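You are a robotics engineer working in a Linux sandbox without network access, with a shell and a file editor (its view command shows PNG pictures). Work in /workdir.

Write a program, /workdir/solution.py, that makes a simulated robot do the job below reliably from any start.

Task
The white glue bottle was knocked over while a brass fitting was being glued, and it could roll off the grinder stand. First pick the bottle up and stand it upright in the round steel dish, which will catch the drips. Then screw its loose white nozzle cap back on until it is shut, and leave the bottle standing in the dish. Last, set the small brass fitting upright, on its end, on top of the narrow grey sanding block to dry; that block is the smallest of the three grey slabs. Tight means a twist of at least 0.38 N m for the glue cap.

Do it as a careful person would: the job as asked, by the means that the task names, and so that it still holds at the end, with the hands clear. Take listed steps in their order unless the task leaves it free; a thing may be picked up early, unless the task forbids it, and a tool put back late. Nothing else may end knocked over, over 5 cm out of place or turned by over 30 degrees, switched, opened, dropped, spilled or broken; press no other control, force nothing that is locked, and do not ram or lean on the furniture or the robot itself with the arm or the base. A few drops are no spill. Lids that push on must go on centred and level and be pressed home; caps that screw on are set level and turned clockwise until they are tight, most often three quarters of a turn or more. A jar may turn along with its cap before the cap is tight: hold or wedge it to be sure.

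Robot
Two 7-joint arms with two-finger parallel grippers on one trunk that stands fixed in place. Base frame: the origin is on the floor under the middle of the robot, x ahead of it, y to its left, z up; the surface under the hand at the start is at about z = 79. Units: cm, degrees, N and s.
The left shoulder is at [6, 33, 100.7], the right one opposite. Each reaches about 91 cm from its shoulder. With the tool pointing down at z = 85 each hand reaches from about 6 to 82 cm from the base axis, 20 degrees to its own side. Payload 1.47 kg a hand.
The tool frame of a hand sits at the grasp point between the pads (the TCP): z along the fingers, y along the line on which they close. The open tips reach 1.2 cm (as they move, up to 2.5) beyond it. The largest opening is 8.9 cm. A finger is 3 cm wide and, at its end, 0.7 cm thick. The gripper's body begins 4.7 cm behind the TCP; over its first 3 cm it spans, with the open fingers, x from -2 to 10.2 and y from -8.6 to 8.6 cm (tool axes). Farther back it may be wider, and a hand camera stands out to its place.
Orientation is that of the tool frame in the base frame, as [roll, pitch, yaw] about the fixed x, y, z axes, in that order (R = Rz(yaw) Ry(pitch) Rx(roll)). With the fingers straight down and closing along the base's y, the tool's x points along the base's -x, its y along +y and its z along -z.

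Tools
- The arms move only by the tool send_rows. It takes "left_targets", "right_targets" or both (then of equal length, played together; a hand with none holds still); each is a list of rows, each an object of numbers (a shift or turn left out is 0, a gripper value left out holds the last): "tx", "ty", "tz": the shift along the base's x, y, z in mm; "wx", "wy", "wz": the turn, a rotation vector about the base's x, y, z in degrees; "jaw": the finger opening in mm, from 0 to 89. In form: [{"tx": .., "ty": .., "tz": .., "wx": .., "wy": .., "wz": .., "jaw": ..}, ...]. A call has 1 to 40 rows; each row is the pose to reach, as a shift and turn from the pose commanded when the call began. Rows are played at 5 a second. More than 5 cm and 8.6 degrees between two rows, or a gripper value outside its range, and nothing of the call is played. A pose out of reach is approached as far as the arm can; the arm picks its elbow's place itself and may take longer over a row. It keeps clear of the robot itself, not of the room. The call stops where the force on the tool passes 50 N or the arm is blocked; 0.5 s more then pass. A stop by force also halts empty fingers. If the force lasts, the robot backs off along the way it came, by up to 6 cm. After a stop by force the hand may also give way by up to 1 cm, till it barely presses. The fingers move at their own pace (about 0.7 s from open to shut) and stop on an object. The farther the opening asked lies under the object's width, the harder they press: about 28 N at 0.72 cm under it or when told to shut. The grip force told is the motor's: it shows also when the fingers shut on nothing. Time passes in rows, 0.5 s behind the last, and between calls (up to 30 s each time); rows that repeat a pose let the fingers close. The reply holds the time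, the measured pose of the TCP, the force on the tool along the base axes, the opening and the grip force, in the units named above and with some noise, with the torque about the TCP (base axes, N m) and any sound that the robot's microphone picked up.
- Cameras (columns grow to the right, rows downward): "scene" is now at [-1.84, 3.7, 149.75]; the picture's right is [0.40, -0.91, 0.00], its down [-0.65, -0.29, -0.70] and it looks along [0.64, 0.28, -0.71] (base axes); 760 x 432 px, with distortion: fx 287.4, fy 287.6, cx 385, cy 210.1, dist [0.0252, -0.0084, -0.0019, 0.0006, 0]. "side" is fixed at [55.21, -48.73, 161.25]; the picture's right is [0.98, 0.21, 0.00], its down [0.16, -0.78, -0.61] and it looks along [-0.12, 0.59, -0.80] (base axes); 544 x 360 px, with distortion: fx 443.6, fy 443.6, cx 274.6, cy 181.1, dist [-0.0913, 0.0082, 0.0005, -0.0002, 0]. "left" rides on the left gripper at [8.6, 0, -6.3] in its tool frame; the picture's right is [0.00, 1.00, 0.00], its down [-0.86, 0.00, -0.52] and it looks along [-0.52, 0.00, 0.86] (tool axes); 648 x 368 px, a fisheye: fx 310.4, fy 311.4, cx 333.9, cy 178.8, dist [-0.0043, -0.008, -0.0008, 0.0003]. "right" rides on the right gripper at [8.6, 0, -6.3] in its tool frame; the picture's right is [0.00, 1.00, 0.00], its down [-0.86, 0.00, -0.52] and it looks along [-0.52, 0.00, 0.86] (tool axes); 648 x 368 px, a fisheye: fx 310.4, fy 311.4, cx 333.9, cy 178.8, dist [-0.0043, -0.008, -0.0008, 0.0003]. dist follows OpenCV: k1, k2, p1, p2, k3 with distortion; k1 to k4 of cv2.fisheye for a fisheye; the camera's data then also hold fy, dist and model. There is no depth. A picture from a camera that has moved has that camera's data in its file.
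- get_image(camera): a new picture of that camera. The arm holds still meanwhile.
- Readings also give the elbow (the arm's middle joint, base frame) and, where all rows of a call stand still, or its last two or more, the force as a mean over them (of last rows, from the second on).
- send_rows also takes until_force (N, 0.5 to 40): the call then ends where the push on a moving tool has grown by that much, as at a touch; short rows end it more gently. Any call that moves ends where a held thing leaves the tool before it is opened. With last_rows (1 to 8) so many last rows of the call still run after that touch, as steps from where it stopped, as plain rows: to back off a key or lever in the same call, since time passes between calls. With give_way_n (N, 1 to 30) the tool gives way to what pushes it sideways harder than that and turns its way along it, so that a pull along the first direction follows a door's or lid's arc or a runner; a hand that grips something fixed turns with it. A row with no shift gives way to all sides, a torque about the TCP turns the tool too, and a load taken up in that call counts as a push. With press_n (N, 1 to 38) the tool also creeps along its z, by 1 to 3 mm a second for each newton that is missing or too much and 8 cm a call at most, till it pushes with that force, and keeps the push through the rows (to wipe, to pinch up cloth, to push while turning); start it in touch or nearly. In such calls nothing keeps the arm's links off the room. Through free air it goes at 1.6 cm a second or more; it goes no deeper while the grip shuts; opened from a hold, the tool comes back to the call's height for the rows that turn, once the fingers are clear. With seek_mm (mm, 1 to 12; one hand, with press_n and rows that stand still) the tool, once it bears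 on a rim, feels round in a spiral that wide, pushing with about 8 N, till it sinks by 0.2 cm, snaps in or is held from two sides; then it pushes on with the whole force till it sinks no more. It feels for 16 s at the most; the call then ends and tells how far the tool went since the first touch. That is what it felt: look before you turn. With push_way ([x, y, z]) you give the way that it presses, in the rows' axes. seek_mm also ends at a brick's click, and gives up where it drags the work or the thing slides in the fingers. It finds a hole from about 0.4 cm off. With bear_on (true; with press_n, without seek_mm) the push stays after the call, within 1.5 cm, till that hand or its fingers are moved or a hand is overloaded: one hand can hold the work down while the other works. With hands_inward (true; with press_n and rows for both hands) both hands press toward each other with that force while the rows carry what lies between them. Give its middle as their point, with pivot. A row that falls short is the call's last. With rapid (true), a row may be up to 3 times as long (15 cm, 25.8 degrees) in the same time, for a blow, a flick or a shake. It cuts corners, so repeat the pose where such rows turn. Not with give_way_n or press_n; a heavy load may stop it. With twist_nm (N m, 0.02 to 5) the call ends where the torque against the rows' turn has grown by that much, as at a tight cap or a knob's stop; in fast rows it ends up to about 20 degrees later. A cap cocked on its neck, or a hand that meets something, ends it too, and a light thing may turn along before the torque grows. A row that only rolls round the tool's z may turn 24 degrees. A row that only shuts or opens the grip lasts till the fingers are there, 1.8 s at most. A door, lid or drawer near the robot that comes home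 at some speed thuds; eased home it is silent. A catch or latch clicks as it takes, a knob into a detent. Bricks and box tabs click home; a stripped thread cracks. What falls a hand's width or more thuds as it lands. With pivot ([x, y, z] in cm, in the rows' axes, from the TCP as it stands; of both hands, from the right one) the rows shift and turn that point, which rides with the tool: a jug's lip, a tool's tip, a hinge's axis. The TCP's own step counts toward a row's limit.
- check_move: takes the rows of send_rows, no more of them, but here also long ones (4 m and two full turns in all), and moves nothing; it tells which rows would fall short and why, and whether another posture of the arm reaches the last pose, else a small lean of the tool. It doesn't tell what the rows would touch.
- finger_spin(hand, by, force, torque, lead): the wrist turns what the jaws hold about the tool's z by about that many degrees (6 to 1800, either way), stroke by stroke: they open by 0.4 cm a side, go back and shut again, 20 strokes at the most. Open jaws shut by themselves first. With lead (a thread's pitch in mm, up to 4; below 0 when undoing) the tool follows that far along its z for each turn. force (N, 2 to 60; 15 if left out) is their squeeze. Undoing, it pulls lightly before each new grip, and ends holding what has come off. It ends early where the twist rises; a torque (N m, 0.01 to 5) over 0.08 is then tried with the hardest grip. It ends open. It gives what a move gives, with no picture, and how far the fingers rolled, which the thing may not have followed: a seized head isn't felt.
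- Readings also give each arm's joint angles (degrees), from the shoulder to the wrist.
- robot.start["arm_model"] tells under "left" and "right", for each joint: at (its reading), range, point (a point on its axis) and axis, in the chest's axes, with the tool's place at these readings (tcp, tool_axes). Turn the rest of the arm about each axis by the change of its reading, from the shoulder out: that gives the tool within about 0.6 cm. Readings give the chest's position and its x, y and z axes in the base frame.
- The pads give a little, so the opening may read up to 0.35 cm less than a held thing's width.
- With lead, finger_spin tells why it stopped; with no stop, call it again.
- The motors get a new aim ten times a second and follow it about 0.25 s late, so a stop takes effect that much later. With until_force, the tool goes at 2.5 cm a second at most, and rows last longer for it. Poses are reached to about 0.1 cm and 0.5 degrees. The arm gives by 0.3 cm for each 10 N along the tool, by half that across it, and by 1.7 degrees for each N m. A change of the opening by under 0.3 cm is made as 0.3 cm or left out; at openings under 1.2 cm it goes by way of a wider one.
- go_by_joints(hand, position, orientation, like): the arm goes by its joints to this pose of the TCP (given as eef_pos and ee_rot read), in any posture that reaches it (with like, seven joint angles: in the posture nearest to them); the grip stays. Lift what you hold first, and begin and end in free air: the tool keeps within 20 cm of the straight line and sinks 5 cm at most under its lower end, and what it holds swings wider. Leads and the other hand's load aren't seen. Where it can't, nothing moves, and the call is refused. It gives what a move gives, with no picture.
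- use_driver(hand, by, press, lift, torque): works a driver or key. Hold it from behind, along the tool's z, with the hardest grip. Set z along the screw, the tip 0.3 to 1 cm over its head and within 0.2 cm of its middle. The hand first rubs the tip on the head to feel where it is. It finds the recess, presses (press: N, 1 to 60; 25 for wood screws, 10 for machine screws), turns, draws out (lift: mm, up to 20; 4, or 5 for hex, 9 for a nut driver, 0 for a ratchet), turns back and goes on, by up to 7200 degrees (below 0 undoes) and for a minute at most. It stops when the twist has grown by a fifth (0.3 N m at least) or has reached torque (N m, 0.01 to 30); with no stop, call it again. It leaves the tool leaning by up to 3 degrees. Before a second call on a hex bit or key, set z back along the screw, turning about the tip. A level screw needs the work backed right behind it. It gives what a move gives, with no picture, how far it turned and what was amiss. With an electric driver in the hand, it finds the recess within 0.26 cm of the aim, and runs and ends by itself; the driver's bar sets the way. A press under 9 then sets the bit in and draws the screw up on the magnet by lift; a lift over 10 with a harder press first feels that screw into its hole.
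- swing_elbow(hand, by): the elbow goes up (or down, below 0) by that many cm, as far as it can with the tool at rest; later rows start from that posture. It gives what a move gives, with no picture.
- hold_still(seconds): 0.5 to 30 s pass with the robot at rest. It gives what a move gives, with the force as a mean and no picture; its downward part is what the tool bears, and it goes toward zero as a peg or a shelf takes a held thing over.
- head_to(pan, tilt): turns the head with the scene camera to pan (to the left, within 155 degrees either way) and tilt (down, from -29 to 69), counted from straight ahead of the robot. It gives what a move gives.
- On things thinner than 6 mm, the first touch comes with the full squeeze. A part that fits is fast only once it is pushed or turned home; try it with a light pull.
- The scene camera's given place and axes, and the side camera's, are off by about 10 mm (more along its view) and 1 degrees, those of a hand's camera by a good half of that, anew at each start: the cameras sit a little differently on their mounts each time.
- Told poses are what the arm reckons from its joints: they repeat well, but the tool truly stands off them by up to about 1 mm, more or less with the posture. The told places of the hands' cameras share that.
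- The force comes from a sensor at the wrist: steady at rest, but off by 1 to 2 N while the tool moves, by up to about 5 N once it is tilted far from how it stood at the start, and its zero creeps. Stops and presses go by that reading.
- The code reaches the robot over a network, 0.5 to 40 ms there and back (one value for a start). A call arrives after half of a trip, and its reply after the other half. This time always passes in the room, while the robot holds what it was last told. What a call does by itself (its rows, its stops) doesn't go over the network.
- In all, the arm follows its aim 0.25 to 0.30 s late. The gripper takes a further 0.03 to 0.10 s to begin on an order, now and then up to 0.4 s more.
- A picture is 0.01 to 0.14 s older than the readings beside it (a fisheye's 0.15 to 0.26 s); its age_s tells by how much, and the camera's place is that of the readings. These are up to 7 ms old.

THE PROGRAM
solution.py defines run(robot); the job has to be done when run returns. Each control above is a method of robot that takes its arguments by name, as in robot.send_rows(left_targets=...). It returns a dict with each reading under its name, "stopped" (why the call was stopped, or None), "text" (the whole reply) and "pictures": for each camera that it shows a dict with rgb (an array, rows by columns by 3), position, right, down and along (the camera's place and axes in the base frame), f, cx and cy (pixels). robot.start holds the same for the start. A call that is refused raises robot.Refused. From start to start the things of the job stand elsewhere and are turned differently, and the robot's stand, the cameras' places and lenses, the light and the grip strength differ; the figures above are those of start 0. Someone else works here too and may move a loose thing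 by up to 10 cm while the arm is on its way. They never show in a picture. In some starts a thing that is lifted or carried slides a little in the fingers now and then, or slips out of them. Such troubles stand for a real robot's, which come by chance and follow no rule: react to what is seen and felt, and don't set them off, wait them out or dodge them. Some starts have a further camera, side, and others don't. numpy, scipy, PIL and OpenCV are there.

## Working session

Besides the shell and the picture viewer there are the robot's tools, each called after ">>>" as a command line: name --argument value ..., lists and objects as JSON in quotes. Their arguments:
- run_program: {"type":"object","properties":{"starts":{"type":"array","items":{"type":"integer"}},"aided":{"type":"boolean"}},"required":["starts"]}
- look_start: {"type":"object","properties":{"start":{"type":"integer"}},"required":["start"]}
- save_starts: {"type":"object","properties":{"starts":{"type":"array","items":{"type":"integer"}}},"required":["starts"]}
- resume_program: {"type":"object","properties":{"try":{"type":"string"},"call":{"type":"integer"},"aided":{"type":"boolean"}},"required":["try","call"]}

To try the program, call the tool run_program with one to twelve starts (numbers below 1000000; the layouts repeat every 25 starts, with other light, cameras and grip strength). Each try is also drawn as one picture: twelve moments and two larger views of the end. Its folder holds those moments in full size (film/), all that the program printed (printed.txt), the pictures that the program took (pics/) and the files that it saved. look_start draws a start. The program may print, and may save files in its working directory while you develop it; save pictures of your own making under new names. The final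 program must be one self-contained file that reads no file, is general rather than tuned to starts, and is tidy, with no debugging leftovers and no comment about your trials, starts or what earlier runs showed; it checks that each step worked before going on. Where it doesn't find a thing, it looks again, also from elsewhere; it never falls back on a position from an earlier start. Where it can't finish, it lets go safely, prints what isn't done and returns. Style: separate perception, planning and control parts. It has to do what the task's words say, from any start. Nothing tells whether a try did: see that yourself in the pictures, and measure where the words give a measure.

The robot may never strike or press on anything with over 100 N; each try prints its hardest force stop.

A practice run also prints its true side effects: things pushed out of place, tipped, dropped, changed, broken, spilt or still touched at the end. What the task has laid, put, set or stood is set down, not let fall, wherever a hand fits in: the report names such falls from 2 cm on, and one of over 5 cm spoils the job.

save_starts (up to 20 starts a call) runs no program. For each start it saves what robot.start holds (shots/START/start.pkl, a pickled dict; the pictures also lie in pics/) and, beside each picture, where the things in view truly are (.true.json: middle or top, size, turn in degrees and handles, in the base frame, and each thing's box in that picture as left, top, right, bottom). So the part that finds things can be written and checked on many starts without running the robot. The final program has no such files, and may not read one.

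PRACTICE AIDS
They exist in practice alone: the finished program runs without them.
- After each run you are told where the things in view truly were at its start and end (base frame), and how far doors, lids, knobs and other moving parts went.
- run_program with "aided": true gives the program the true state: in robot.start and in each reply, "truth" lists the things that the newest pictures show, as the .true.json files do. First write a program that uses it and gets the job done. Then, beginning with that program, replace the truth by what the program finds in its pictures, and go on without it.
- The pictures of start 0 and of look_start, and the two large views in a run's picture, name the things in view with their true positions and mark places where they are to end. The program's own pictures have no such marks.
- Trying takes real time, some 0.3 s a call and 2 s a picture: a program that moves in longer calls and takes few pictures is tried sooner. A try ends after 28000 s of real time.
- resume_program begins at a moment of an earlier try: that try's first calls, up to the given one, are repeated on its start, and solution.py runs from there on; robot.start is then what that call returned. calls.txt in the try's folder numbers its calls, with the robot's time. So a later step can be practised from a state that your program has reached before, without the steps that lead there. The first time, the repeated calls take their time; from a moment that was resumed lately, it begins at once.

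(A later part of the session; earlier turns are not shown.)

View /tmp/a.png

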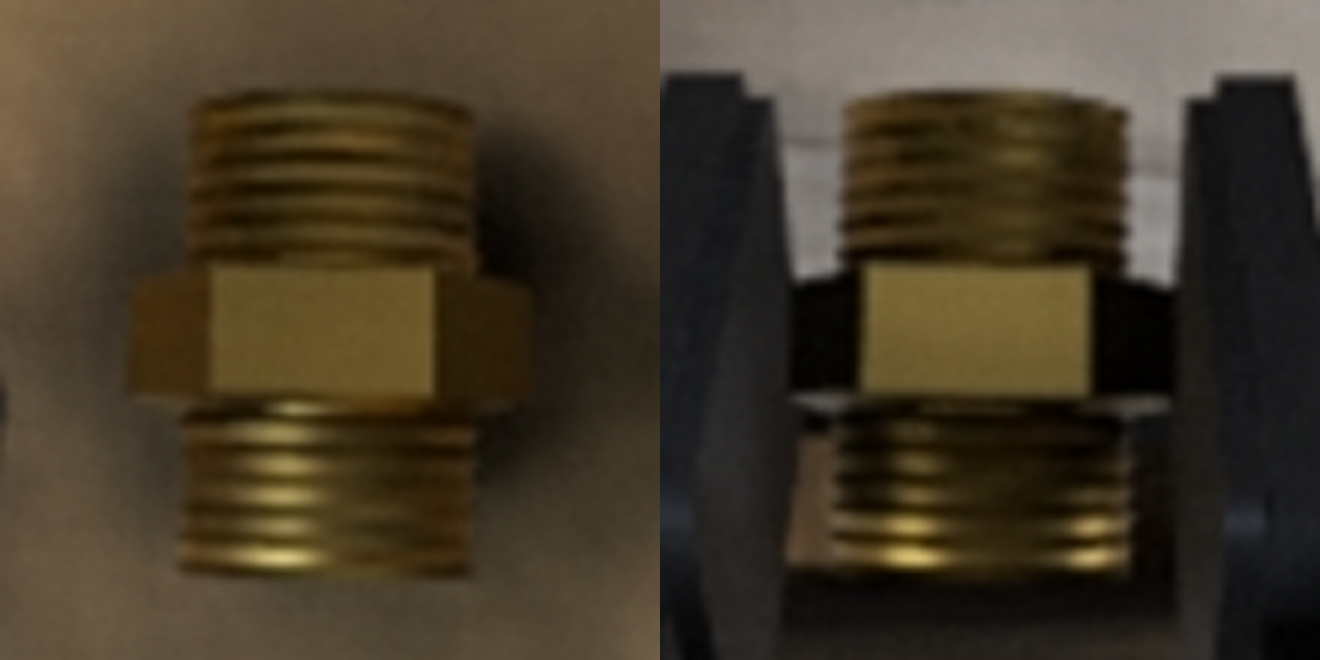

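View /tmp/b.png

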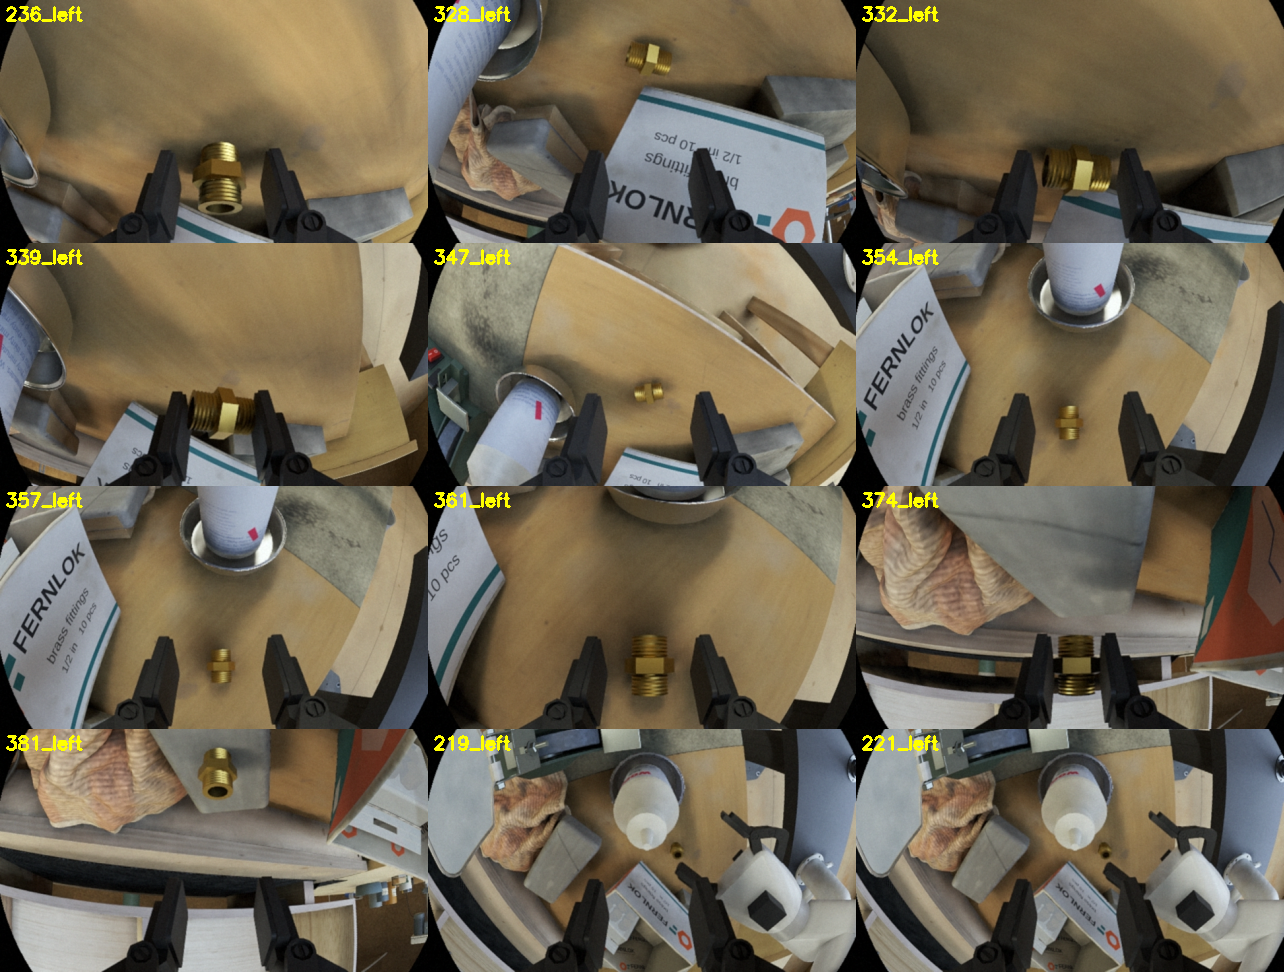

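```bash
cd /workdir; cat > /tmp/z.py <<'E'
import cv2,numpy as np,sys
def crop(f,cx,cy,r=52,s=6):
    im=cv2.imread(f); c=im[max(0,cy-r):cy+r,cx-r:cx+r]
    c=cv2.resize(c,None,fx=s,fy=s,interpolation=cv2.INTER_CUBIC)
    c=(255*(c/255.)**0.7).astype(np.uint8)
    out=np.zeros((2*r*s,2*r*s,3),np.uint8); out[:c.shape[0],:c.shape[1]]=c
    return out
R='runs/039_start46903/pics/'; S='runs/039_start68107/pics/'
a=[crop(R+'333_left.png',322,245),crop(R+'342_left.png',324,245)]
b=[crop(S+'361_left.png',336,272),crop(S+'374_left.png',334,272)]
cv2.imwrite('/tmp/a.png',np.vstack([np.hstack(a),np.hstack(b)]))
E
python3 /tmp/z.py; cat src/1c_things.py; cat src/1b_shapes.py
```

```text
@dataclass(frozen=True)
class Thing:
    name: str
    shape: object
    rests: tuple        # for each way it can lie: its tilt, and the height at which it is best seen
    colour: tuple       # weights of log RGB that make it stand out; None if only its edges do
    contrast: float     # by how much it then stands out at least
    width: float = 0.0  # between the fingers

    def resting(self, tilt, yaw, spot):
        """Its pose with its middle over `spot` and its lowest point at the height of that spot."""
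        R = rotation(yaw * Z) @ rotation(tilt * Y)
        return Pose(spot - (R @ self.shape.middle) * [1, 1, 0] - (self.shape.surface @ R[2]).min() * Z, R)

    def centre(self, pose):
        return pose(self.shape.middle)

    def is_near(self, a, b):
        shift, turn = length(self.centre(a) - self.centre(b)), angle_between(a.axis, b.axis)
        return shift < 0.8 and turn < 1 + 50 / self.shape.height

    def lowest(self, pose):
        return pose(self.shape.surface)[:, 2].min()


WHITE, BRASS, GREY = (0, 0, 1), (-1, 2, -1), (-1, 0, 1)
DISH_FLOOR = 1.4
BOTTLE = Thing("glue bottle", RoundShape([(3.55, 0), (3.62, 13.1), (1.55, 15.95), (1.55, 16.6)]),
               rests=((90, 3.6), (0, 9.0)), colour=WHITE, contrast=0.4, width=7.15)
CAP = Thing("glue cap", RoundShape([(1.8, 0), (1.8, 1.6), (0.55, 1.65), (0.3, 4.2)]),
            rests=((0, 1.5), (90, 1.8), (120, 1.7)), colour=WHITE, contrast=0.35, width=3.6)
FITTING = Thing("brass fitting", RoundShape([(1.05, 0), (1.05, 1.2), (1.3, 1.2), (1.3, 2.0), (1.05, 2.0),
                                             (1.05, 3.2), (0.65, 3.2), (0.65, 0.1)]),
                rests=((0, 1.6), (90, 1.25)), colour=BRASS, contrast=0.2, width=2.5)
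DISH = Thing("steel dish", RoundShape([(4.2, 0), (6.0, 4.2), (5.7, 4.2), (4.95, DISH_FLOOR)]),
             rests=((0, 4.1),), colour=None, contrast=0.1)
BLOCK = Thing("sanding block", SlabShape((19.7, 8.0, 4.0)), rests=((0, 3.9),), colour=GREY, contrast=0.2)


class RoundShape:
    """A solid of revolution about its own z. `profile` lists (radius, height) from the foot up."""

    CELL = 0.05

    def __init__(self, profile):
        profile = np.array(profile, float)
        self.corners = np.vstack([[0, profile[0, 1]], profile, [0, profile[-1, 1]]])
        self.normals = unit(np.diff(self.corners, axis=0))[:, ::-1] * [1, -1]
        self.radius, self.height = profile.max(0)
        self.middle = np.array([0, 0, self.height / 2])
        section = np.zeros(np.rint(profile.max(0) / self.CELL).astype(int)[::-1] + 1, np.uint8)
        cv2.fillPoly(section, [np.rint(self.corners / self.CELL).astype(np.int32)], 1)
        section = np.pad(section, ((1, 1), (0, 1))) > 0
        self.field = self.CELL * (ndimage.distance_transform_edt(~section) - ndimage.distance_transform_edt(section))
        rings = np.vstack([np.linspace(a, b, int(length(b - a) / 2) + 1, endpoint=False)
                           for a, b in zip(self.corners[1:], self.corners[2:])])
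        self.surface = np.array([r * heading(yaw) + h * Z for r, h in rings for yaw in range(0, 360, 30)])

    def distance(self, points):
        """How far points, in the shape's own frame, lie outside it (below 0: inside)."""
        cells = np.stack([points[..., 2] / self.CELL + 1, length(points[..., :2]) / self.CELL], -1)
        nearest = np.rint(cells).astype(int).clip(0, np.array(self.field.shape) - 1)
        return self.field[nearest[..., 0], nearest[..., 1]] + self.CELL * length(cells - nearest)

    def outline(self, eye, spacing):
        """Points of the edges that are seen from `eye`, with the directions of those edges."""
        points, directions = [], []
        for (r, h), below, above in zip(self.corners[1:-1], self.normals, self.normals[1:]):
            angles = np.linspace(0, 2 * np.pi, int(2 * np.pi * r / spacing) + 2)[:-1]
            out = np.c_[np.cos(angles), np.sin(angles), 0 * angles]
            first, second = (n[0] * (out @ eye - r) + n[1] * (eye[2] - h) > 0 for n in (below, above))
            edge = (first != second) | (first & second & (below @ above < 0.5))
            points.append(r * out[edge] + h * Z)
            directions.append(np.cross(Z, out[edge]))
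        for low, high, normal in zip(self.corners, self.corners[1:], self.normals):
            cosine = (normal @ low - normal[1] * eye[2]) / (normal[0] * length(eye[:2]) + 1e-9)
            count = int(round(length(high - low) / spacing))
            if abs(cosine) < 1 and count:
                steps = low + (np.arange(count)[:, None] + 0.5) / count * (high - low)
                for side in (-1, 1):
                    plane = np.array([heading(bearing(eye) + side * np.degrees(np.arccos(cosine))), Z])
                    points.append(steps @ plane)
                    directions.append(np.tile(unit(high - low) @ plane, (count, 1)))
        points, directions = np.vstack(points), np.vstack(directions)
        sight = points + np.geomspace(0.4, self.height + self.radius, 20)[:, None, None] * unit(eye - points)
        seen = self.distance(sight).min(0) > -0.08
        return points[seen], directions[seen]


class SlabShape:
    """A box that lies on its own x-y plane."""

    def __init__(self, size):
        self.size = np.array(size, float)
        self.radius, self.height = length(self.size[:2]) / 2, self.size[2]
        self.middle = np.array([0, 0, self.height / 2])
        self.surface = self.middle + self.size * list(itertools.product((-0.5, 0.5), repeat=3))

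    def distance(self, points):
        beyond = np.abs(points - self.middle) - self.size / 2
        return length(beyond.clip(0)) + np.minimum(beyond.max(-1), 0)

    def outline(self, eye, spacing):
        """Points along the rim of the top face, with the rim's directions."""
        corners = self.size * [[0.5, 0.5, 1], [-0.5, 0.5, 1], [-0.5, -0.5, 1], [0.5, -0.5, 1]]
        sides = [np.linspace(a, b, int(length(b - a) / spacing))[1:-1] for a, b in zip(corners, np.roll(corners, 1, 0))]
        return np.vstack(sides), np.vstack([np.tile(unit(side[-1] - side[0]), (len(side), 1)) for side in sides])
```

View /tmp/a.png

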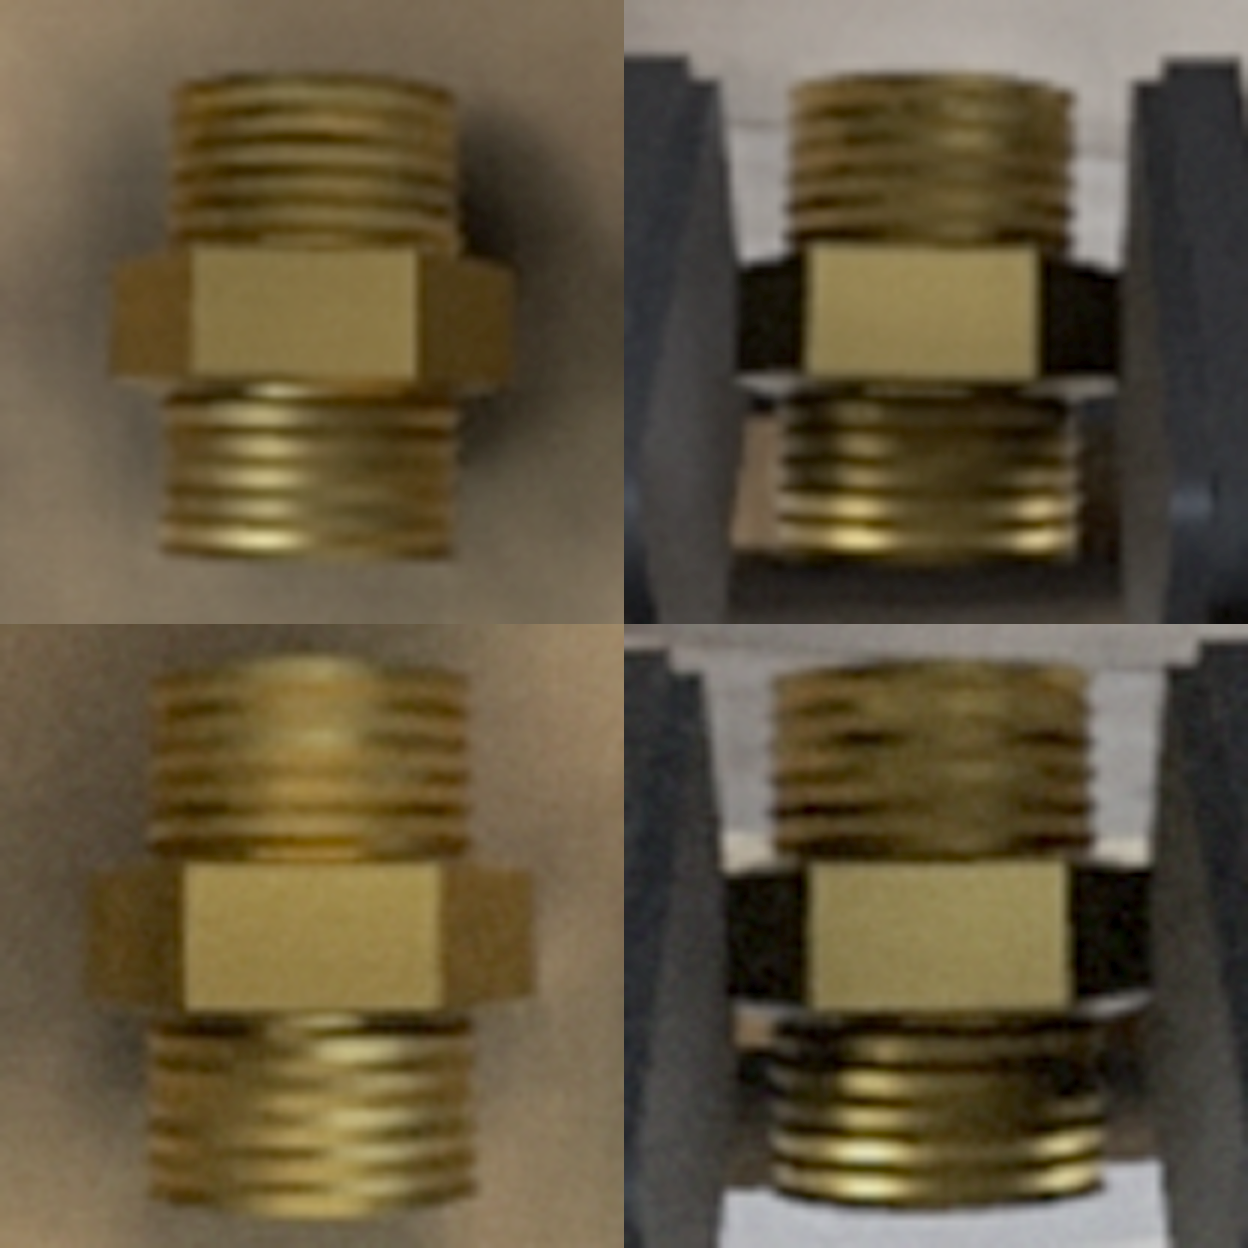

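```bash
cd /workdir; head -3 runs/039_start46903/calls.txt; awk '$1>=200 && $1<=226' runs/039_start46903/calls.txt | tr '\n' ';'; echo; awk '$1>=200 && $1<=226' runs/039_start68107/calls.txt | tr '\n' ';'; echo; grep -l "not in the" runs/*/printed.txt; cat dev/tail.py; cat build.sh
```

```text
1 1.6 s send_rows
2 2.6 s send_rows
3 4.6 s go_by_joints
200 340.4 s get_image;201 341.4 s send_rows;202 345.7 s send_rows;203 346.8 s hold_still;204 346.8 s get_image;205 348.2 s send_rows;206 350.5 s send_rows;207 355.9 s go_by_joints;208 357.1 s go_by_joints;209 357.7 s go_by_joints;210 358.7 s send_rows;211 361.2 s send_rows;212 362.6 s go_by_joints;213 364.0 s go_by_joints;214 365.2 s go_by_joints;215 366.4 s send_rows;216 367.6 s go_by_joints;217 368.8 s go_by_joints;218 369.8 s hold_still;219 369.8 s get_image;220 371.5 s go_by_joints;221 372.6 s hold_still;222 372.6 s get_image;223 373.6 s go_by_joints;224 374.6 s hold_still;225 374.6 s get_image;226 375.6 s go_by_joints;
200 345.6 s hold_still;201 345.6 s get_image;202 346.6 s send_rows;203 351.1 s send_rows;204 352.1 s hold_still;205 352.1 s get_image;206 353.4 s send_rows;207 355.8 s send_rows;208 363.4 s go_by_joints;209 364.9 s send_rows;210 365.8 s go_by_joints;211 367.9 s go_by_joints;212 369.1 s go_by_joints;213 370.3 s go_by_joints;214 372.1 s send_rows;215 373.2 s go_by_joints;216 374.4 s go_by_joints;217 375.5 s hold_still;218 375.5 s get_image;219 377.3 s go_by_joints;220 378.3 s hold_still;221 378.3 s get_image;222 379.4 s go_by_joints;223 380.4 s hold_still;224 380.4 s get_image;225 381.4 s go_by_joints;226 382.5 s hold_still;
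runs/013_start0/printed.txt
runs/014_start0/printed.txt
runs/016_start19/printed.txt
runs/017_start1/printed.txt
runs/017_start19/printed.txt
runs/017_start24/printed.txt
runs/017_start9/printed.txt
runs/018_start19/printed.txt
runs/018_start3/printed.txt
runs/018_start4/printed.txt
runs/018_start9/printed.txt
runs/019_start10/printed.txt
runs/019_start4/printed.txt
runs/019_start6/printed.txt
runs/019_start7/printed.txt
runs/021_start17/printed.txt
runs/023_start1/printed.txt
runs/023_start10/printed.txt
runs/023_start7/printed.txt
runs/024_start461/printed.txt
runs/035_start15/printed.txt
runs/035_start4/printed.txt
runs/036_start230104/printed.txt
runs/039_start46903/printed.txt
runs/039_start68107/printed.txt


# ---- dev hooks ----
import pickle as _pk, time as _tm, traceback as _tb
np.set_printoptions(precision=2, suppress=True, linewidth=200)
_N={BOTTLE:'wood glue bottle',CAP:'glue cap',FITTING:'brass fitting',DISH:'steel parts dish',BLOCK:'grey sanding block'}
_J=[None]; _log=open('log.txt','w'); _n=[0]
def L(*a): print(f"{_J[0].rig.readings['t']:.0f}s c{_n[0]}",*a,file=_log,flush=True)
def _truth(th):
    for t in _J[0].rig.readings.get('truth') or []:
        if t['name']==_N[th]: return t
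def _err(th,pose):
    t=_truth(th)
    if not t: return f"at {th.centre(pose)} tilt {pose.tilt:.0f}"
    return f"err {th.centre(pose)-t['centre']} tilt {pose.tilt:.1f}/{t['tilt']} true {t['centre']}"
def _wrap(cls,name,after):
    f=getattr(cls,name)
    def g(*a,**k):
        t=_tm.time(); r=f(*a,**k); after(r,_tm.time()-t,*a,**k); return r
    setattr(cls,name,g)
def _call(r,dt,rig,control,**k):
    _n[0]+=1
    if r: L('stop',r[:13],r[r.find(':')+2:][:28],[ (h,rig.readings[h+'_eef_pos'],rig.readings[h+'_ft_force']) for h in SIDE if h+'_targets' in k])
_wrap(Rig,'call',_call)
_merits=[]
_bo=best_of
def best_of(s,least=0.5):
    s=list(s); _merits[:]=sorted([round(float(x.merit),2) for x in s])[::-1][:3]; return _bo(s,least)
def _c(t):
    sw=swing(-Z,t.axis); return f"{t.p.round(1)} yaw{bearing((rotation(-sw)@t.R@TOOL_DOWN)[:,0]):.0f} lean{length(sw)*-np.sign(t.R[2,0]):.0f}"
def _look(v,dt,job,hand):
    r=job.rig.readings; v.truth=r.get('truth'); st={k:x for k,x in r.items() if k not in('pictures','text')}
    _pk.dump((hand,r['pictures'][hand],st,job.mounts.get(hand),v.other_arm,{t.name:(p.p,p.R) for t,p in job.scene.poses.items()}),open(f'v{_n[0]:03d}.pkl','wb'))
_wrap(Job,'look',_look)
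def _sv(r,dt,s,v):
    L(f'survey {dt:.0f}s',*[f"{t.name[-4:]} {t.centre(p).round(1)} {p.tilt:.0f}" for t,p in s.poses.items()])
    T={x['name']:x for w in v for x in getattr(w,'truth',None) or []}
    for t in _N:
        x=T.get(_N[t]); p=s.poses.get(t)
        if x and (not p or length(t.centre(p)-x['centre'])>0.6): L('MISSED',t.name,x['centre'],x['tilt'])
    _pk.dump(({k.name:(p.p,p.R) for k,p in s.poses.items()},s.relief),open('scene.pkl','wb'))
    _pk.dump((_J[0].mounts,{k.name:(p.p,p.R) for k,p in s.poses.items()},s.relief),open(f'scene{_n[0]:03d}.pkl','wb'))
_wrap(Scene,'survey',_sv)
_wrap(Scene,'find_again',lambda r,dt,s,th,v:L('find',th.name,v.hand,r,_merits,_err(th,s.poses[th])))
def _mg(r,dt,j,h,v):
    g=j.rig.grips[h]; L('grip',g.thing.name,_merits,g.pose.p,g.pose.axis,j.rig.opening(h),j.rig.readings[h+'_finger_force'],_err(g.thing,j.rig.tool(h)@g.pose))
_wrap(Job,'measure_grip',_mg)
def _tr(r,dt,j,g):
    q=j.rig.stance(g.hand).joints
    if not r or np.abs(q-g.joints).max()>6 or j.scene.poses and np.abs(g.joints-REST_JOINTS).max()>1 and j.rig.opening(g.hand)>1:
        L(f'travel {g.hand} {_c(g.tool)} {dt:.0f}s',r,q.round().astype(int),'off',round(np.abs(q-g.joints).max()))
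_wrap(Job,'travel',_tr)
_rc=Rig.call
def _call2(rig,control,**k):
    try: return _rc(rig,control,**k)
    except Setback as e: L(e); raise
Rig.call=_call2
_wrap(Scene,'is_still_there',lambda r,dt,s,th,v:L('still',th.name,r,_merits,_err(th,s.poses[th])))
def _state(j):
    _pk.dump(dict(mounts=j.mounts,poses={k.name:(p.p,p.R) for k,p in j.scene.poses.items()},relief=j.scene.relief,table=j.scene.table,tight=j.cap_is_tight,
                  readings={k:x for k,x in j.rig.readings.items() if k!='pictures'}),open(f'state{_n[0]:03d}.pkl','wb'))
def _step(name):
    f=getattr(Job,name)
    def g(j):
        _state(j); L('STEP',name)
        for th in dict(stand_bottle=(BOTTLE,DISH),close_bottle=(CAP,),stand_fitting=(FITTING,BLOCK))[name]: _fool(j,th)
        return f(j)
    setattr(Job,name,g)
for _x in ('stand_bottle','close_bottle','stand_fitting'): _step(_x)
def _aim(r,dt,j,h,first):
    t=_truth(BOTTLE); L('aim',_merits,(r@j.rig.grips[h].pose).p,t and t['centre'])
_wrap(Job,'aim_cap',_aim)
_wrap(Job,'thread_holds',lambda r,dt,j,h,f:L('holds',r,f,j.rig.readings.get(h+'_mean force')))
_wrap(Job,'grip_cap_anew',lambda r,dt,j,h,f:L('regrip',j.rig.tool(h).p,j.rig.readings[h+'_ft_force'],j.rig.opening(h)))
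_tw=[]
_wrap(Rig,'twist',lambda r,dt,rig,h:_tw.append(r))
_wrap(Job,'screw_home',lambda r,dt,*a:L('twists',np.array(_tw[-14:])))
_print=print
def print(*a,**k):
    _print(*a,**k)
    if 'file' not in k: L(*a)
import os as _os
def _want(kind,th):
    """DROP holds words like 3:drop:cap or 4:fool:dish (start number first)"""
    w=f"{_os.getcwd().split('start')[-1]}:{kind}:{th.name.split()[-1]}"
    if w in DROP: DROP.remove(w); return True
def _fool(j,th):
    if not _want('fool',th): return
    S=j.scene; d=np.random.default_rng(int(_os.getcwd().split('start')[-1])); P=S.poses[th]
    for k in range(500):
        Q=P.turned(d.uniform(-25,25)*Z,th.centre(P)).shifted(d.uniform(7-k/80,10)*heading(d.uniform(0,360)))
        if S.distance(Q(th.shape.surface)+[0,0,0.1],(th,)).min()>1.5*(th is not BLOCK)-9*(th is BLOCK) and th.centre(Q)[0]>39: break
    S.poses[th]=Q; L('FOOLED',th.name,th.centre(P),th.centre(Q))
_pu=Job.pick_up
def _pick(j,th,plan):
    h=_pu(j,th,plan)
    if _want('drop',th):
        pass; t=j.rig.tool(h); d=np.random.default_rng(int(1000*abs(t.p[0])))
        up=t.shifted(-3*X if th is FITTING else (X+7*Y-Z)*(th is CAP)); j.rig.slide_to(h,up); st=j.rig.stance(h)
        for k in range(200):
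            goal=up.turned((d.uniform(62,80)-k/6)*heading(d.uniform(0,360))*(th is not BOTTLE),up.p); tools=straight(up,goal); oa=j.other_arm(h)
            end,cl=j.planner.trace(st,tools,oa)
            if end and min(cl.min(),j.planner.hand_clearance(st,tools,(),oa).min())>2: break
        j.rig.follow(h,tools)
        for jaw in (th.width+1.5,th.width-1.15): j.rig.call('send_rows',**{h+'_targets':[{'jaw':10*jaw}]})
        L('DROPPED',th.name); j.rig.check_grips()
    return h
Job.pick_up=_pick
for _x in ('move_on_table',): _wrap(Job,_x,lambda r,dt,j,th,*a,_x=_x:L('AFTER',_x,th.name,_err(th,j.scene.poses[th])))
def run(robot):
    t=_tm.time(); Job.ATTEMPTS=ATTEMPTS
    if RESUME:
        st=_pk.load(open(f'/workdir/runs/{RESUME[0]}/state{int(RESUME[1]):03d}.pkl','rb')); _n[0]=int(RESUME[1])
        class R:
            start={**st['readings'],**robot.start}
            start.update({k:st['readings'][k] for k in('arm_model',)})
            def __getattr__(s,k): return getattr(robot,k)
        j=_J[0]=Job(R()); j.mounts=st['mounts']; j.cap_is_tight=st['tight']; j.scene.table=st.get('table',j.scene.table)
        j.scene.set_relief(st['relief']+0.3); j.scene.poses={t:Pose(*st['poses'][t.name]) for t in _N if t.name in st['poses']}
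        def once(shift): del j.survey
        j.survey=once; j.clear_the_bench=lambda:None
    else: _J[0]=Job(robot)
    try: _J[0].run()
    except Exception: L(_tb.format_exc()); raise
    L('end, real',round(_tm.time()-t))
#!/bin/sh
# build.sh [dev ATTEMPTS [RUN CALL]]: concatenates src/*.py (plus dev hooks) into solution.py
cd /workdir; cat src/*.py > solution.py
if [ "$1" = dev ]; then cat dev/tail.py >> solution.py; echo "ATTEMPTS=${2:-2}; RESUME='$3 $4'.split(); DROP='$DROP'.split()" >> solution.py; fi
python3 -m py_compile solution.py
```

```bash
cd /workdir; cat src/3_planning.py
```

```text
# ======================================================================================
# Planning: where to grip, where to look from, and by which way to get there
# ======================================================================================

HOVER = 9.0            # the hand looks at a thing from this far before it goes in
CAP_GRIP_HEIGHT = 1.0  # on its skirt
LOOK_GAP = 5.0         # the cap is this far over the neck when both are looked at
MARGINS = (3.0, 2.3, 1.6)   # kept to everything on an arm's way: the first that leaves a way
LOW_WAYS = ((2.0, 1.0), (1.6, 4.0))   # margin and climb: a small part is carried low, so that it can't fall far
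STROKE = 75            # one turn of the wrist on the cap
REST_JOINTS = np.array([0.0, -58, -5, 134, -5, 105, -125])
WORK_JOINTS = np.array([25.0, -15, 3, 108, 0, 88, 0])
LEVERS = np.array([0.8, 0.8, 0.6, 0.6, 0.3, 0.4, 0.2])   # about how far the arm sweeps for a degree of each joint
CAMERA = np.array([8.6, 0.0, -6.3])
GAZE = unit(np.array([-0.62, 0.0, 0.78]))   # a line of sight that passes clear of the fingers


def survey_poses(hand, shift):
    """Two rows of neighbouring views for the relief, then two turned ones for the calibration."""
    views = ((35, 26, 112, 20, -5), (36, 18, 112, 10, -5), (37, 10, 112, 0, -5), (37, 2, 111, 0, -5),
             (44, -1, 115, 0, 28), (44, 6, 116, 0, 28), (44, 13, 116, 5, 28), (44, 20, 116, 10, 28),
             (40, 10, 110, 80, -5), (40, 6, 110, 170, -30))
    side = SIDE[hand]
    return [Pose([x, y * side, z], tool_axes(yaw * side, lean)).shifted(shift) for x, y, z, yaw, lean in views]


def opening_for(thing, play=2.4):
    return min(FULL_OPENING, thing.width + play)


def drawn_back(tool, distance=HOVER):
    """The tool out of a grip: straight up if it points down more or less, else back along its fingers."""
    return tool.shifted(distance * (Z if tool.tilt > 130 else -tool.axis))


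def way_out(tool):
    return [drawn_back(tool, distance) for distance in np.linspace(0, HOVER, 4)]


def moved_along(tool, thing, before, after):
    """The tool pose shifted and turned as the thing was from one pose to the other."""
    centre = thing.centre(before)
    return tool.turned(swing(before.axis, after.axis), centre).shifted(thing.centre(after) - centre)


def set_at(pose, spot, axis=Z):
    """The pose with its foot on the spot and its axis this way, turned as little as that takes."""
    return Pose(spot, rotation(swing(pose.axis, axis)) @ pose.R)


def places_on(thing, spots, tilts=(0,)):
    """Poses of the thing on the spots, turned any way, each with a cost: its spot's, and more if it is tilted."""
    return [(thing.resting(tilt, yaw, spot), cost + tilt / 10)
            for (spot, cost), tilt, yaw in itertools.product(spots, tilts, range(0, 360, 12))]


def dish_places(scene):
    middle = scene.dish_floor()
    return places_on(BOTTLE, [(middle, 0.0)] + [(middle + 0.6 * heading(yaw), 1.5) for yaw in range(0, 360, 90)])


def block_places(scene):
    along = scene.poses[BLOCK].R[:, 0]
    return places_on(FITTING, [(scene.block_top() + shift * along, 0.3 * abs(shift)) for shift in (0, -3, 3)])


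def table_spots(scene, thing):
    """A few roomy spots on the table, not far from the thing, each with a cost."""
    spots = BENCH.points(TABLE_Z)[::10, ::10][scene.table[::10, ::10]]
    costs = 20 / scene.distance(spots + 2 * Z, (thing,)).clip(0.1) + length(spots - scene.poses[thing].p) / 15
    return [(spots[index], costs[index]) for index in np.argsort(costs)[:4]]


@dataclass(frozen=True)
class Grip:
    """A thing in the hand, with its pose in the tool frame."""
    thing: Thing
    pose: Pose

    @staticmethod
    def on(thing, pose, tool):
        """The grip that comes of shutting the fingers on the thing: they draw it to their middle."""
        held = tool.inverse() @ pose
        centre, end_to_end = thing.centre(held), abs(held.axis[1]) > 0.7
        if thing is FITTING and not end_to_end and held.axis[2] > 0:   # either end can be its top
            held = held.turned(180 * Y, centre)
        held = held.turned(swing(held.axis, held.axis * (Y if end_to_end else X + Z)), centre)
        return Grip(thing, held.shifted(-centre[1] * Y))

    def tool_for(self, thing_pose):
        return thing_pose @ self.pose.inverse()


@dataclass(frozen=True)
class Stance:
    """An arm at one moment, real or planned."""
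    hand: str
    tool: Pose
    opening: float
    grip: Grip = None
    joints: np.ndarray = None

    def load(self):
        return (self.grip.thing,) if self.grip else ()

    def hand_spheres(self):
        """The gripper and what it holds, in the tool frame."""
        spheres = gripper_spheres(round(self.opening, 1))
        if self.grip:
            surface = self.grip.pose(self.grip.thing.shape.surface)
            spheres = np.vstack([spheres, np.c_[surface, np.zeros(len(surface))]])
        return spheres


def straight(start, end, step=2.5, turn=6.5):
    """Tool poses in small steps from one pose to another, without the first."""
    shift, rotvec = end.p - start.p, rotation_vector(end.R @ start.R.T)
    count = int(max(length(shift) / step, length(rotvec) / turn)) + 1
    return [Pose(start.p + part * shift, rotation(part * rotvec) @ start.R) for part in np.arange(1, count + 1) / count]


def between(a, b, sweep):
    """Joint angles in steps of at most `sweep` from a to b, without the first."""
    return np.linspace(a, b, int(length((b - a) * LEVERS) / sweep) + 2)[1:]


def join(ends, targets, is_clear):
    """A clear line of postures between the ends, or None: a tree grows from each end,
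    by turns toward one of the targets and toward the other tree."""
    def grow(tree, target, most):
        branch = tree[length((np.array([each[-1] for each in tree]) - target) * LEVERS).argmin()]
        steps = list(itertools.takewhile(is_clear, between(branch[-1], target, 2.0)[:most]))
        tree += [branch + steps[:count] for count in range(len(steps), 0, -3)]
        return branch + steps

    trees = [[[end]] for end in ends]
    for turn, target in enumerate(targets):
        own = grow(trees[turn % 2], target, 6)
        other = grow(trees[1 - turn % 2], own[-1], 60)
        if np.allclose(own[-1], other[-1]):
            return (own + other[-2::-1])[::-1 if turn % 2 else 1]
    return None


def shortened(line, passable):
    """The corners that are left of a line of postures when it takes every short cut."""
    corners, at = [line[0]], 0
    while at < len(line) - 1:
        at = next((to for to in range(len(line) - 1, at + 1, -2) if passable(line[at], line[to])), at + 1)
        corners.append(line[at])
    return corners


def grasp_pose(thing, pose, height, yaw, lean):
    """The tool pose that pinches the thing `height` up its axis, as deep in the fingers as its support allows.
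    Leaning fingers take a small thing over their lower corner, where they reach deepest."""
    axes, pinch = tool_axes(yaw, lean), pose(height * Z)
    sine, cosine = np.abs(heading(lean)[1::-1])
    aside = 0 if thing is BOTTLE else min(0.5, 0.85 * sine)
    room = pinch[2] - thing.lowest(pose) - (0.4 if thing is CAP and not lean else 0.15)
    overlap = (room - (1.5 - aside) * sine) / cosine
    return Pose(pinch - np.sign(lean) * aside * axes[:, 0], axes).backed(max(0.7, finger_reach(thing.width) - overlap))


def grasp_choices(thing, pose):
    """Tool poses and openings that grip the thing, each with a cost for its awkwardness.
    The leans are those that the tool will have once the thing is upright."""
    lies, opening = pose.tilt > 45, opening_for(thing)
    if thing is BOTTLE:
        heights, leans = (9.5, 10.3, 11.1, 8.7), (62, 55, 69, 75, -62)
    elif lies:
        heights, leans = (1.6,), (58, 50, 42, 63, 74, 85, 105, -42, -50, -80, -105)
    else:
        heights, leans = (CAP_GRIP_HEIGHT if thing is CAP else 1.6,), (0, 15, -15, 25, -25, 35, -35)
    for height, lean in itertools.product(heights, leans):
        cost = 0.3 * abs(height - heights[0]) + min(abs(lean - leans[0]), 60) / 30
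        if not lies:
            for yaw in range(0, 360, 15):
                yield grasp_pose(thing, pose, height, yaw, lean), opening, cost
        elif pose.tilt - abs(lean) < 60:
            for end in (0, 180) if thing is FITTING else (0,):
                yaw = bearing(np.sign(lean) * pose.axis) + end
                yield grasp_pose(thing, pose, height, yaw, lean - np.sign(lean) * pose.tilt), opening, cost
    if lies and thing is FITTING:
        for side, lean in itertools.product((90, -90), (0, 20, -20, 35, -35)):   # by its ends
            yield grasp_pose(thing, pose, heights[0], bearing(pose.axis) + side, lean), opening, 1.0


def rough_grasp_choices(thing, pose):
    """Grips that are good enough to bring a small thing out of a corner:
    from any side, with little play, and if need be with the fingertips only."""
    lies, surface = pose.tilt > 45, pose(thing.shape.surface)
    backings = (0, 0.3, 0.6) if thing is FITTING and not lies else (0, 0.3)
    for turn, lean, backing in itertools.product(range(0, 360, 10), range(-60, 61, 12), backings):
        tool = grasp_pose(thing, pose, 1.6, bearing(pose.axis) + turn, lean).backed(backing).shifted(1.15 * backing * Z)
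        span = 2 * np.abs((surface - tool.p) @ tool.R[:, 1]).max()
        askew = abs(heading(2 * turn)[1]) * lies
        yield tool, span + 1.0, 3 * askew + abs(lean) / 30 + 4 * backing


def ranked(choices):
    """The feasible ones of these (cost, choice) pairs as choices alone, the cheapest first."""
    return [choice for cost, choice in sorted(choices, key=lambda pair: pair[0]) if cost < np.inf]


def worry(clearance):
    """The cost of coming this near to something."""
    return 8 * np.exp(-clearance / 0.8) if clearance > 0.1 else np.inf


def strain(joints):
    """The cost of a posture: for being unlike the usual one, and for being near its limits."""
    limits = max(0, abs(joints[6]) - 160) / 15 + max(0, 55 - joints[3]) / 15 + max(0, 15 - abs(joints[5])) / 15
    return length((joints - WORK_JOINTS)[:6]) / 150 + limits


class Planner:
    def __init__(self, arms, scene):
        self.arms, self.scene = arms, scene
        self.dice = np.random.default_rng(0)

    def spheres(self, stance):
        """The whole arm in the base frame."""
        links = self.arms[stance.hand].link_spheres(stance.joints)
        return np.vstack([placed(stance.hand_spheres(), stance.tool), links])

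    def clearance(self, spheres, ignore=(), other_arm=None, grace=0.0):
        """The smallest gap between each set of spheres and anything else. The other arm is given more room;
        the table and the block, which are known well, count as farther by `grace`."""
        centres, radii = spheres[..., :3], spheres[..., 3]
        to_support = self.scene.distance_to_supports(centres) - radii
        to_the_rest = self.scene.distance(centres, (*ignore, BLOCK)) - radii
        gaps = np.minimum(to_the_rest, to_support + grace * (to_support > -0.5))
        if other_arm is not None:
            gaps = np.minimum(gaps, (sphere_distance(centres, other_arm) - radii) / 2)
        return gaps.min(-1)

    def hand_clearance(self, stance, tools, ignore=(), other_arm=None):
        """The clearance of the gripper and its load at each of the tool poses."""
        spheres = np.array([placed(stance.hand_spheres(), tool) for tool in tools])
        return self.clearance(spheres, ignore + stance.load(), other_arm, grace=2.5)

    def trace(self, stance, tools, other_arm=None):
        """Follow tool poses as the arm would. Gives the stance at the end, or None if
        one is out of reach, and the clearance of the links at each."""
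        arm, joints, clearances = self.arms[stance.hand], stance.joints, np.full(len(tools), -np.inf)
        for index, tool in enumerate(tools):
            joints = arm.solve(tool, joints)
            if joints is None:
                return None, clearances
            clearances[index] = self.clearance(arm.link_spheres(joints), stance.load(), other_arm)
        return replace(stance, tool=tools[-1], joints=joints), clearances

    def onward(self, stance, tool):
        """The stance after a straight move to a tool pose nearby, or None."""
        return self.trace(stance, straight(stance.tool, tool))[0]

    def at_joints(self, stance, joints):
        return replace(stance, tool=self.arms[stance.hand].forward(joints)[0], joints=joints)

    def in_the_open(self, stance, other_arm, margin):
        """If the arm is in a tight spot, the clearest stance a short straight move away; else the stance itself."""
        def clearance(each):
            return self.clearance(self.spheres(each), stance.load(), other_arm)

        best, least = stance, clearance(stance) - 0.2
        for direction in (Z, -stance.tool.axis, -X):
            there = stance
            for _ in range(6):
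                there = self.onward(there, there.tool.shifted(2 * direction)) if clearance(best) < margin else None
                if not there or clearance(there) < least:
                    break
                if clearance(there) > clearance(best) + 0.3:
                    best = there
        return best

    def way(self, stance, goal, other_arm, margin, climb=np.inf):
        """Joint angles that lead to `goal` with a margin to everything, less of it near the ends; or None.
        The tool rises by no more than `climb` over the higher end."""
        def clearance(joints):
            there = self.at_joints(stance, joints)
            drips = stance.load() == (BOTTLE,) and (there.tool @ stance.grip.pose).tilt > 100
            if drips or there.tool.p[2] > ceiling:
                return -np.inf
            return self.clearance(self.spheres(there), stance.load(), other_arm)

        def is_clear(joints):
            return clearance(joints) >= min(margin, *(at_ends - 0.3 + 0.06 * length((ends - joints) * LEVERS)))

        def passable(a, b):
            return all(map(is_clear, self.dice.permutation(between(a, b, 2.0))))

        ends = np.array([stance.joints, goal])
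        ceiling = max(self.at_joints(stance, joints).tool.p[2] for joints in ends) + climb
        at_ends = np.array([clearance(joints) for joints in ends])
        if passable(*ends):
            return ends
        on_line = ends[0] + self.dice.uniform(-0.2, 1.2, (1000, 1)).clip(0, 1) * (ends[1] - ends[0])
        aside = self.dice.normal(size=(1000, 7)) * np.linspace(4, 22, 1000)[:, None] / LEVERS
        line = join(ends, (on_line + aside).clip(*self.arms[stance.hand].limits), is_clear)
        if line is None:
            return None
        corners = shortened(line, passable)[::-1]
        line = [corners[0], *(joints for a, b in zip(corners, corners[1:]) for joints in between(a, b, 2.0))]
        return shortened(line, passable)[::-1]

    def posture(self, hand, goal):
        """The joints with which the arm would arrive at the goal from its usual posture, or None."""
        arm = self.arms[hand]
        joints = arm.rolled(WORK_JOINTS, goal)
        for tool in straight(arm.forward(joints)[0], goal, step=12, turn=20):
            joints = arm.solve(tool, joints, any_roll=True)
            if joints is None:
                return None
        return joints if abs(joints[6]) < arm.limits[1, 6] else None

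    def assess(self, stance, tools, ignore=(), other_arm=None):
        """The cost of passing through these tool poses and the stance at the first, or else (inf, None)."""
        cost = worry(self.hand_clearance(stance, tools, ignore, other_arm).min())
        joints = None if cost == np.inf else self.posture(stance.hand, tools[0])
        if joints is None:
            return np.inf, None
        stance = replace(stance, tool=tools[0], joints=joints)
        last, link_clearance = self.trace(stance, tools, other_arm)
        if last is None:
            return np.inf, None
        return cost + strain(joints) + strain(last.joints) + worry(link_clearance.min()), stance

    def grasps(self, hand, thing, ignore=(), choices=grasp_choices):
        """The ways for this hand to grip the thing where it is, as (cost, stance at the grip)."""
        found = []
        for tool, opening, awkwardness in choices(thing, self.scene.poses[thing]):
            cost, stance = self.assess(Stance(hand, tool, opening), way_out(tool), (thing, *ignore))
            if stance:
                found.append((cost + awkwardness, stance))
        return sorted(found, key=lambda item: item[0])

    def cap_grasps(self, turning):
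        """Stances in which to grip the cap along its axis, the best first, if the hand is to go on to `turning`."""
        return ranked((cost + length(stance.joints - turning.joints) / 150, stance)
                      for cost, stance in self.grasps(turning.hand, CAP)
                      if angle_between(-stance.tool.axis, self.scene.poses[CAP].axis) < 3)

    def placings(self, hand, grip, places, support):
        """The ways to set the held thing in one of the places and to draw back, as (cost, stance at the place)."""
        found = []
        for place, awkwardness in places:
            tool = grip.tool_for(place)
            holding = Stance(hand, tool, grip.thing.width, grip)
            above = [tool.shifted(rise * Z) for rise in (0.5, 2.5, 5)]
            cost, stance = self.assess(holding, above, (support,))
            if stance:
                empty = Stance(hand, tool, opening_for(grip.thing, 1.2))
                cost += worry(self.hand_clearance(empty, way_out(tool), (grip.thing,)).min())
                found.append((cost + awkwardness, replace(stance, tool=tool)))
        return sorted((item for item in found if item[0] < np.inf), key=lambda item: item[0])

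    def carries(self, thing, places, support=None, choices=grasp_choices):
        """Stances in which to grip the thing so that it can then be set in one of the places, the best first."""
        found = []
        for hand in SIDE:
            known = {}
            for cost, stance in self.grasps(hand, thing, choices=choices):
                grip = Grip.on(thing, self.scene.poses[thing], stance.tool)
                kind = tuple(np.round(np.r_[grip.pose.p, grip.pose.axis], 1))
                if kind not in known:
                    known[kind] = self.placings(hand, grip, places, support)[:8] if len(known) < 40 else []
                if known[kind]:
                    later = min(more + length(stance.joints - end.joints) / 150 for more, end in known[kind])
                    found.append((cost + later, stance))
        return ranked(found)

    def handy_places(self, thing):
        """Places in which the thing, as it lies, can be gripped at the slant that it takes to stand it up."""
        places = []
        for (spot, cost), yaw in itertools.product(table_spots(self.scene, thing), range(0, 360, 30)):
            pose = thing.resting(self.scene.poses[thing].tilt, yaw, spot)
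            slanted = way_out(grasp_pose(thing, pose, 1.6, yaw, -50))
            stances = [Stance(hand, slanted[0], opening_for(thing)) for hand in SIDE]
            cost += min(self.assess(stance, slanted, (thing,))[0] for stance in stances)
            places.append((pose, cost))
        return [place for place in places if place[1] < np.inf]

    def screwings(self):
        """Pairs of stances, the best first: one hand on the cap at the start of a stroke, the other on the bottle."""
        neck, found = self.scene.neck(), []
        for turner in SIDE:
            holds = [item for item in self.grasps(OTHER[turner], BOTTLE, (CAP,)) if item[1].tool.R[2, 0] < 0][:30]
            for yaw in range(0, 360, 15):
                first = grasp_pose(CAP, neck, CAP_GRIP_HEIGHT, yaw, 0)
                sweep = [first.shifted(6 * Z)] + [first.turned(-k / 4 * STROKE * Z, first.p) for k in range(5)]
                cost, turning = self.assess(Stance(turner, first, opening_for(CAP, 1.0)), sweep, (BOTTLE, CAP))
                if turning:
                    gripper = turning.hand_spheres()
                    swept = np.vstack([self.spheres(turning), *(placed(gripper, tool) for tool in sweep)])
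                    sight = capsule(neck(Z), sweep[0](CAMERA), 1.2)
                    for hold_cost, holding in holds:
                        holder = self.spheres(holding)
                        gaps = [(sphere_distance(each[:, :3], holder) - each[:, 3]).min() for each in (swept, sight)]
                        crowding = worry(gaps[0]) + worry(gaps[1] + 1)
                        found.append((cost + hold_cost + crowding, (replace(turning, tool=first), holding)))
        return ranked(found)

    def screwing(self):
        """The best of those pairs in which the holding hand can get past the other while that waits over the neck."""
        pairs = self.screwings()
        for turning, holding in pairs[:48:3]:
            waiting = self.onward(turning, turning.tool.shifted(LOOK_GAP * Z))
            before = self.onward(holding, drawn_back(holding.tool))
            parked = self.at_joints(holding, REST_JOINTS)
            if waiting and before and self.way(parked, before.joints, self.spheres(waiting), MARGINS[0]) is not None:
                return turning, holding
        if not pairs:
            raise NoWay("there is no room for both hands at the bottle")
        return pairs[0]

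    def lookouts(self, stance, things, other_arm, used=()):
        """Stances in which this hand's camera has a free view of the things, unlike the `used` ones; best first."""
        poses, found = self.scene.poses, []
        aim = np.mean([thing.centre(poses[thing]) for thing in things], 0)
        for yaw, lean, distance in itertools.product(range(0, 360, 30), (-20, 0, 20), (25, 32, 39)):
            axes = tool_axes(yaw, lean)
            tool = Pose(aim - axes @ (CAMERA + distance * GAZE), axes)
            cost, there = self.assess(stance, [tool], (), other_arm)
            if there:
                cost += worry(self.clearance(self.spheres(there), (), other_arm) / 3)
                for thing in things:
                    surface = poses[thing](thing.shape.surface)
                    cost += 6 * self.scene.hides(thing, surface, tool(CAMERA), other_arm).mean()
                cost += sum(max(0, 5 - length(tool(CAMERA) - old.tool(CAMERA)) / 4) for old in used)
                found.append((cost + length(there.joints - stance.joints) / 300 + distance / 30, there))
        return ranked(found)
```

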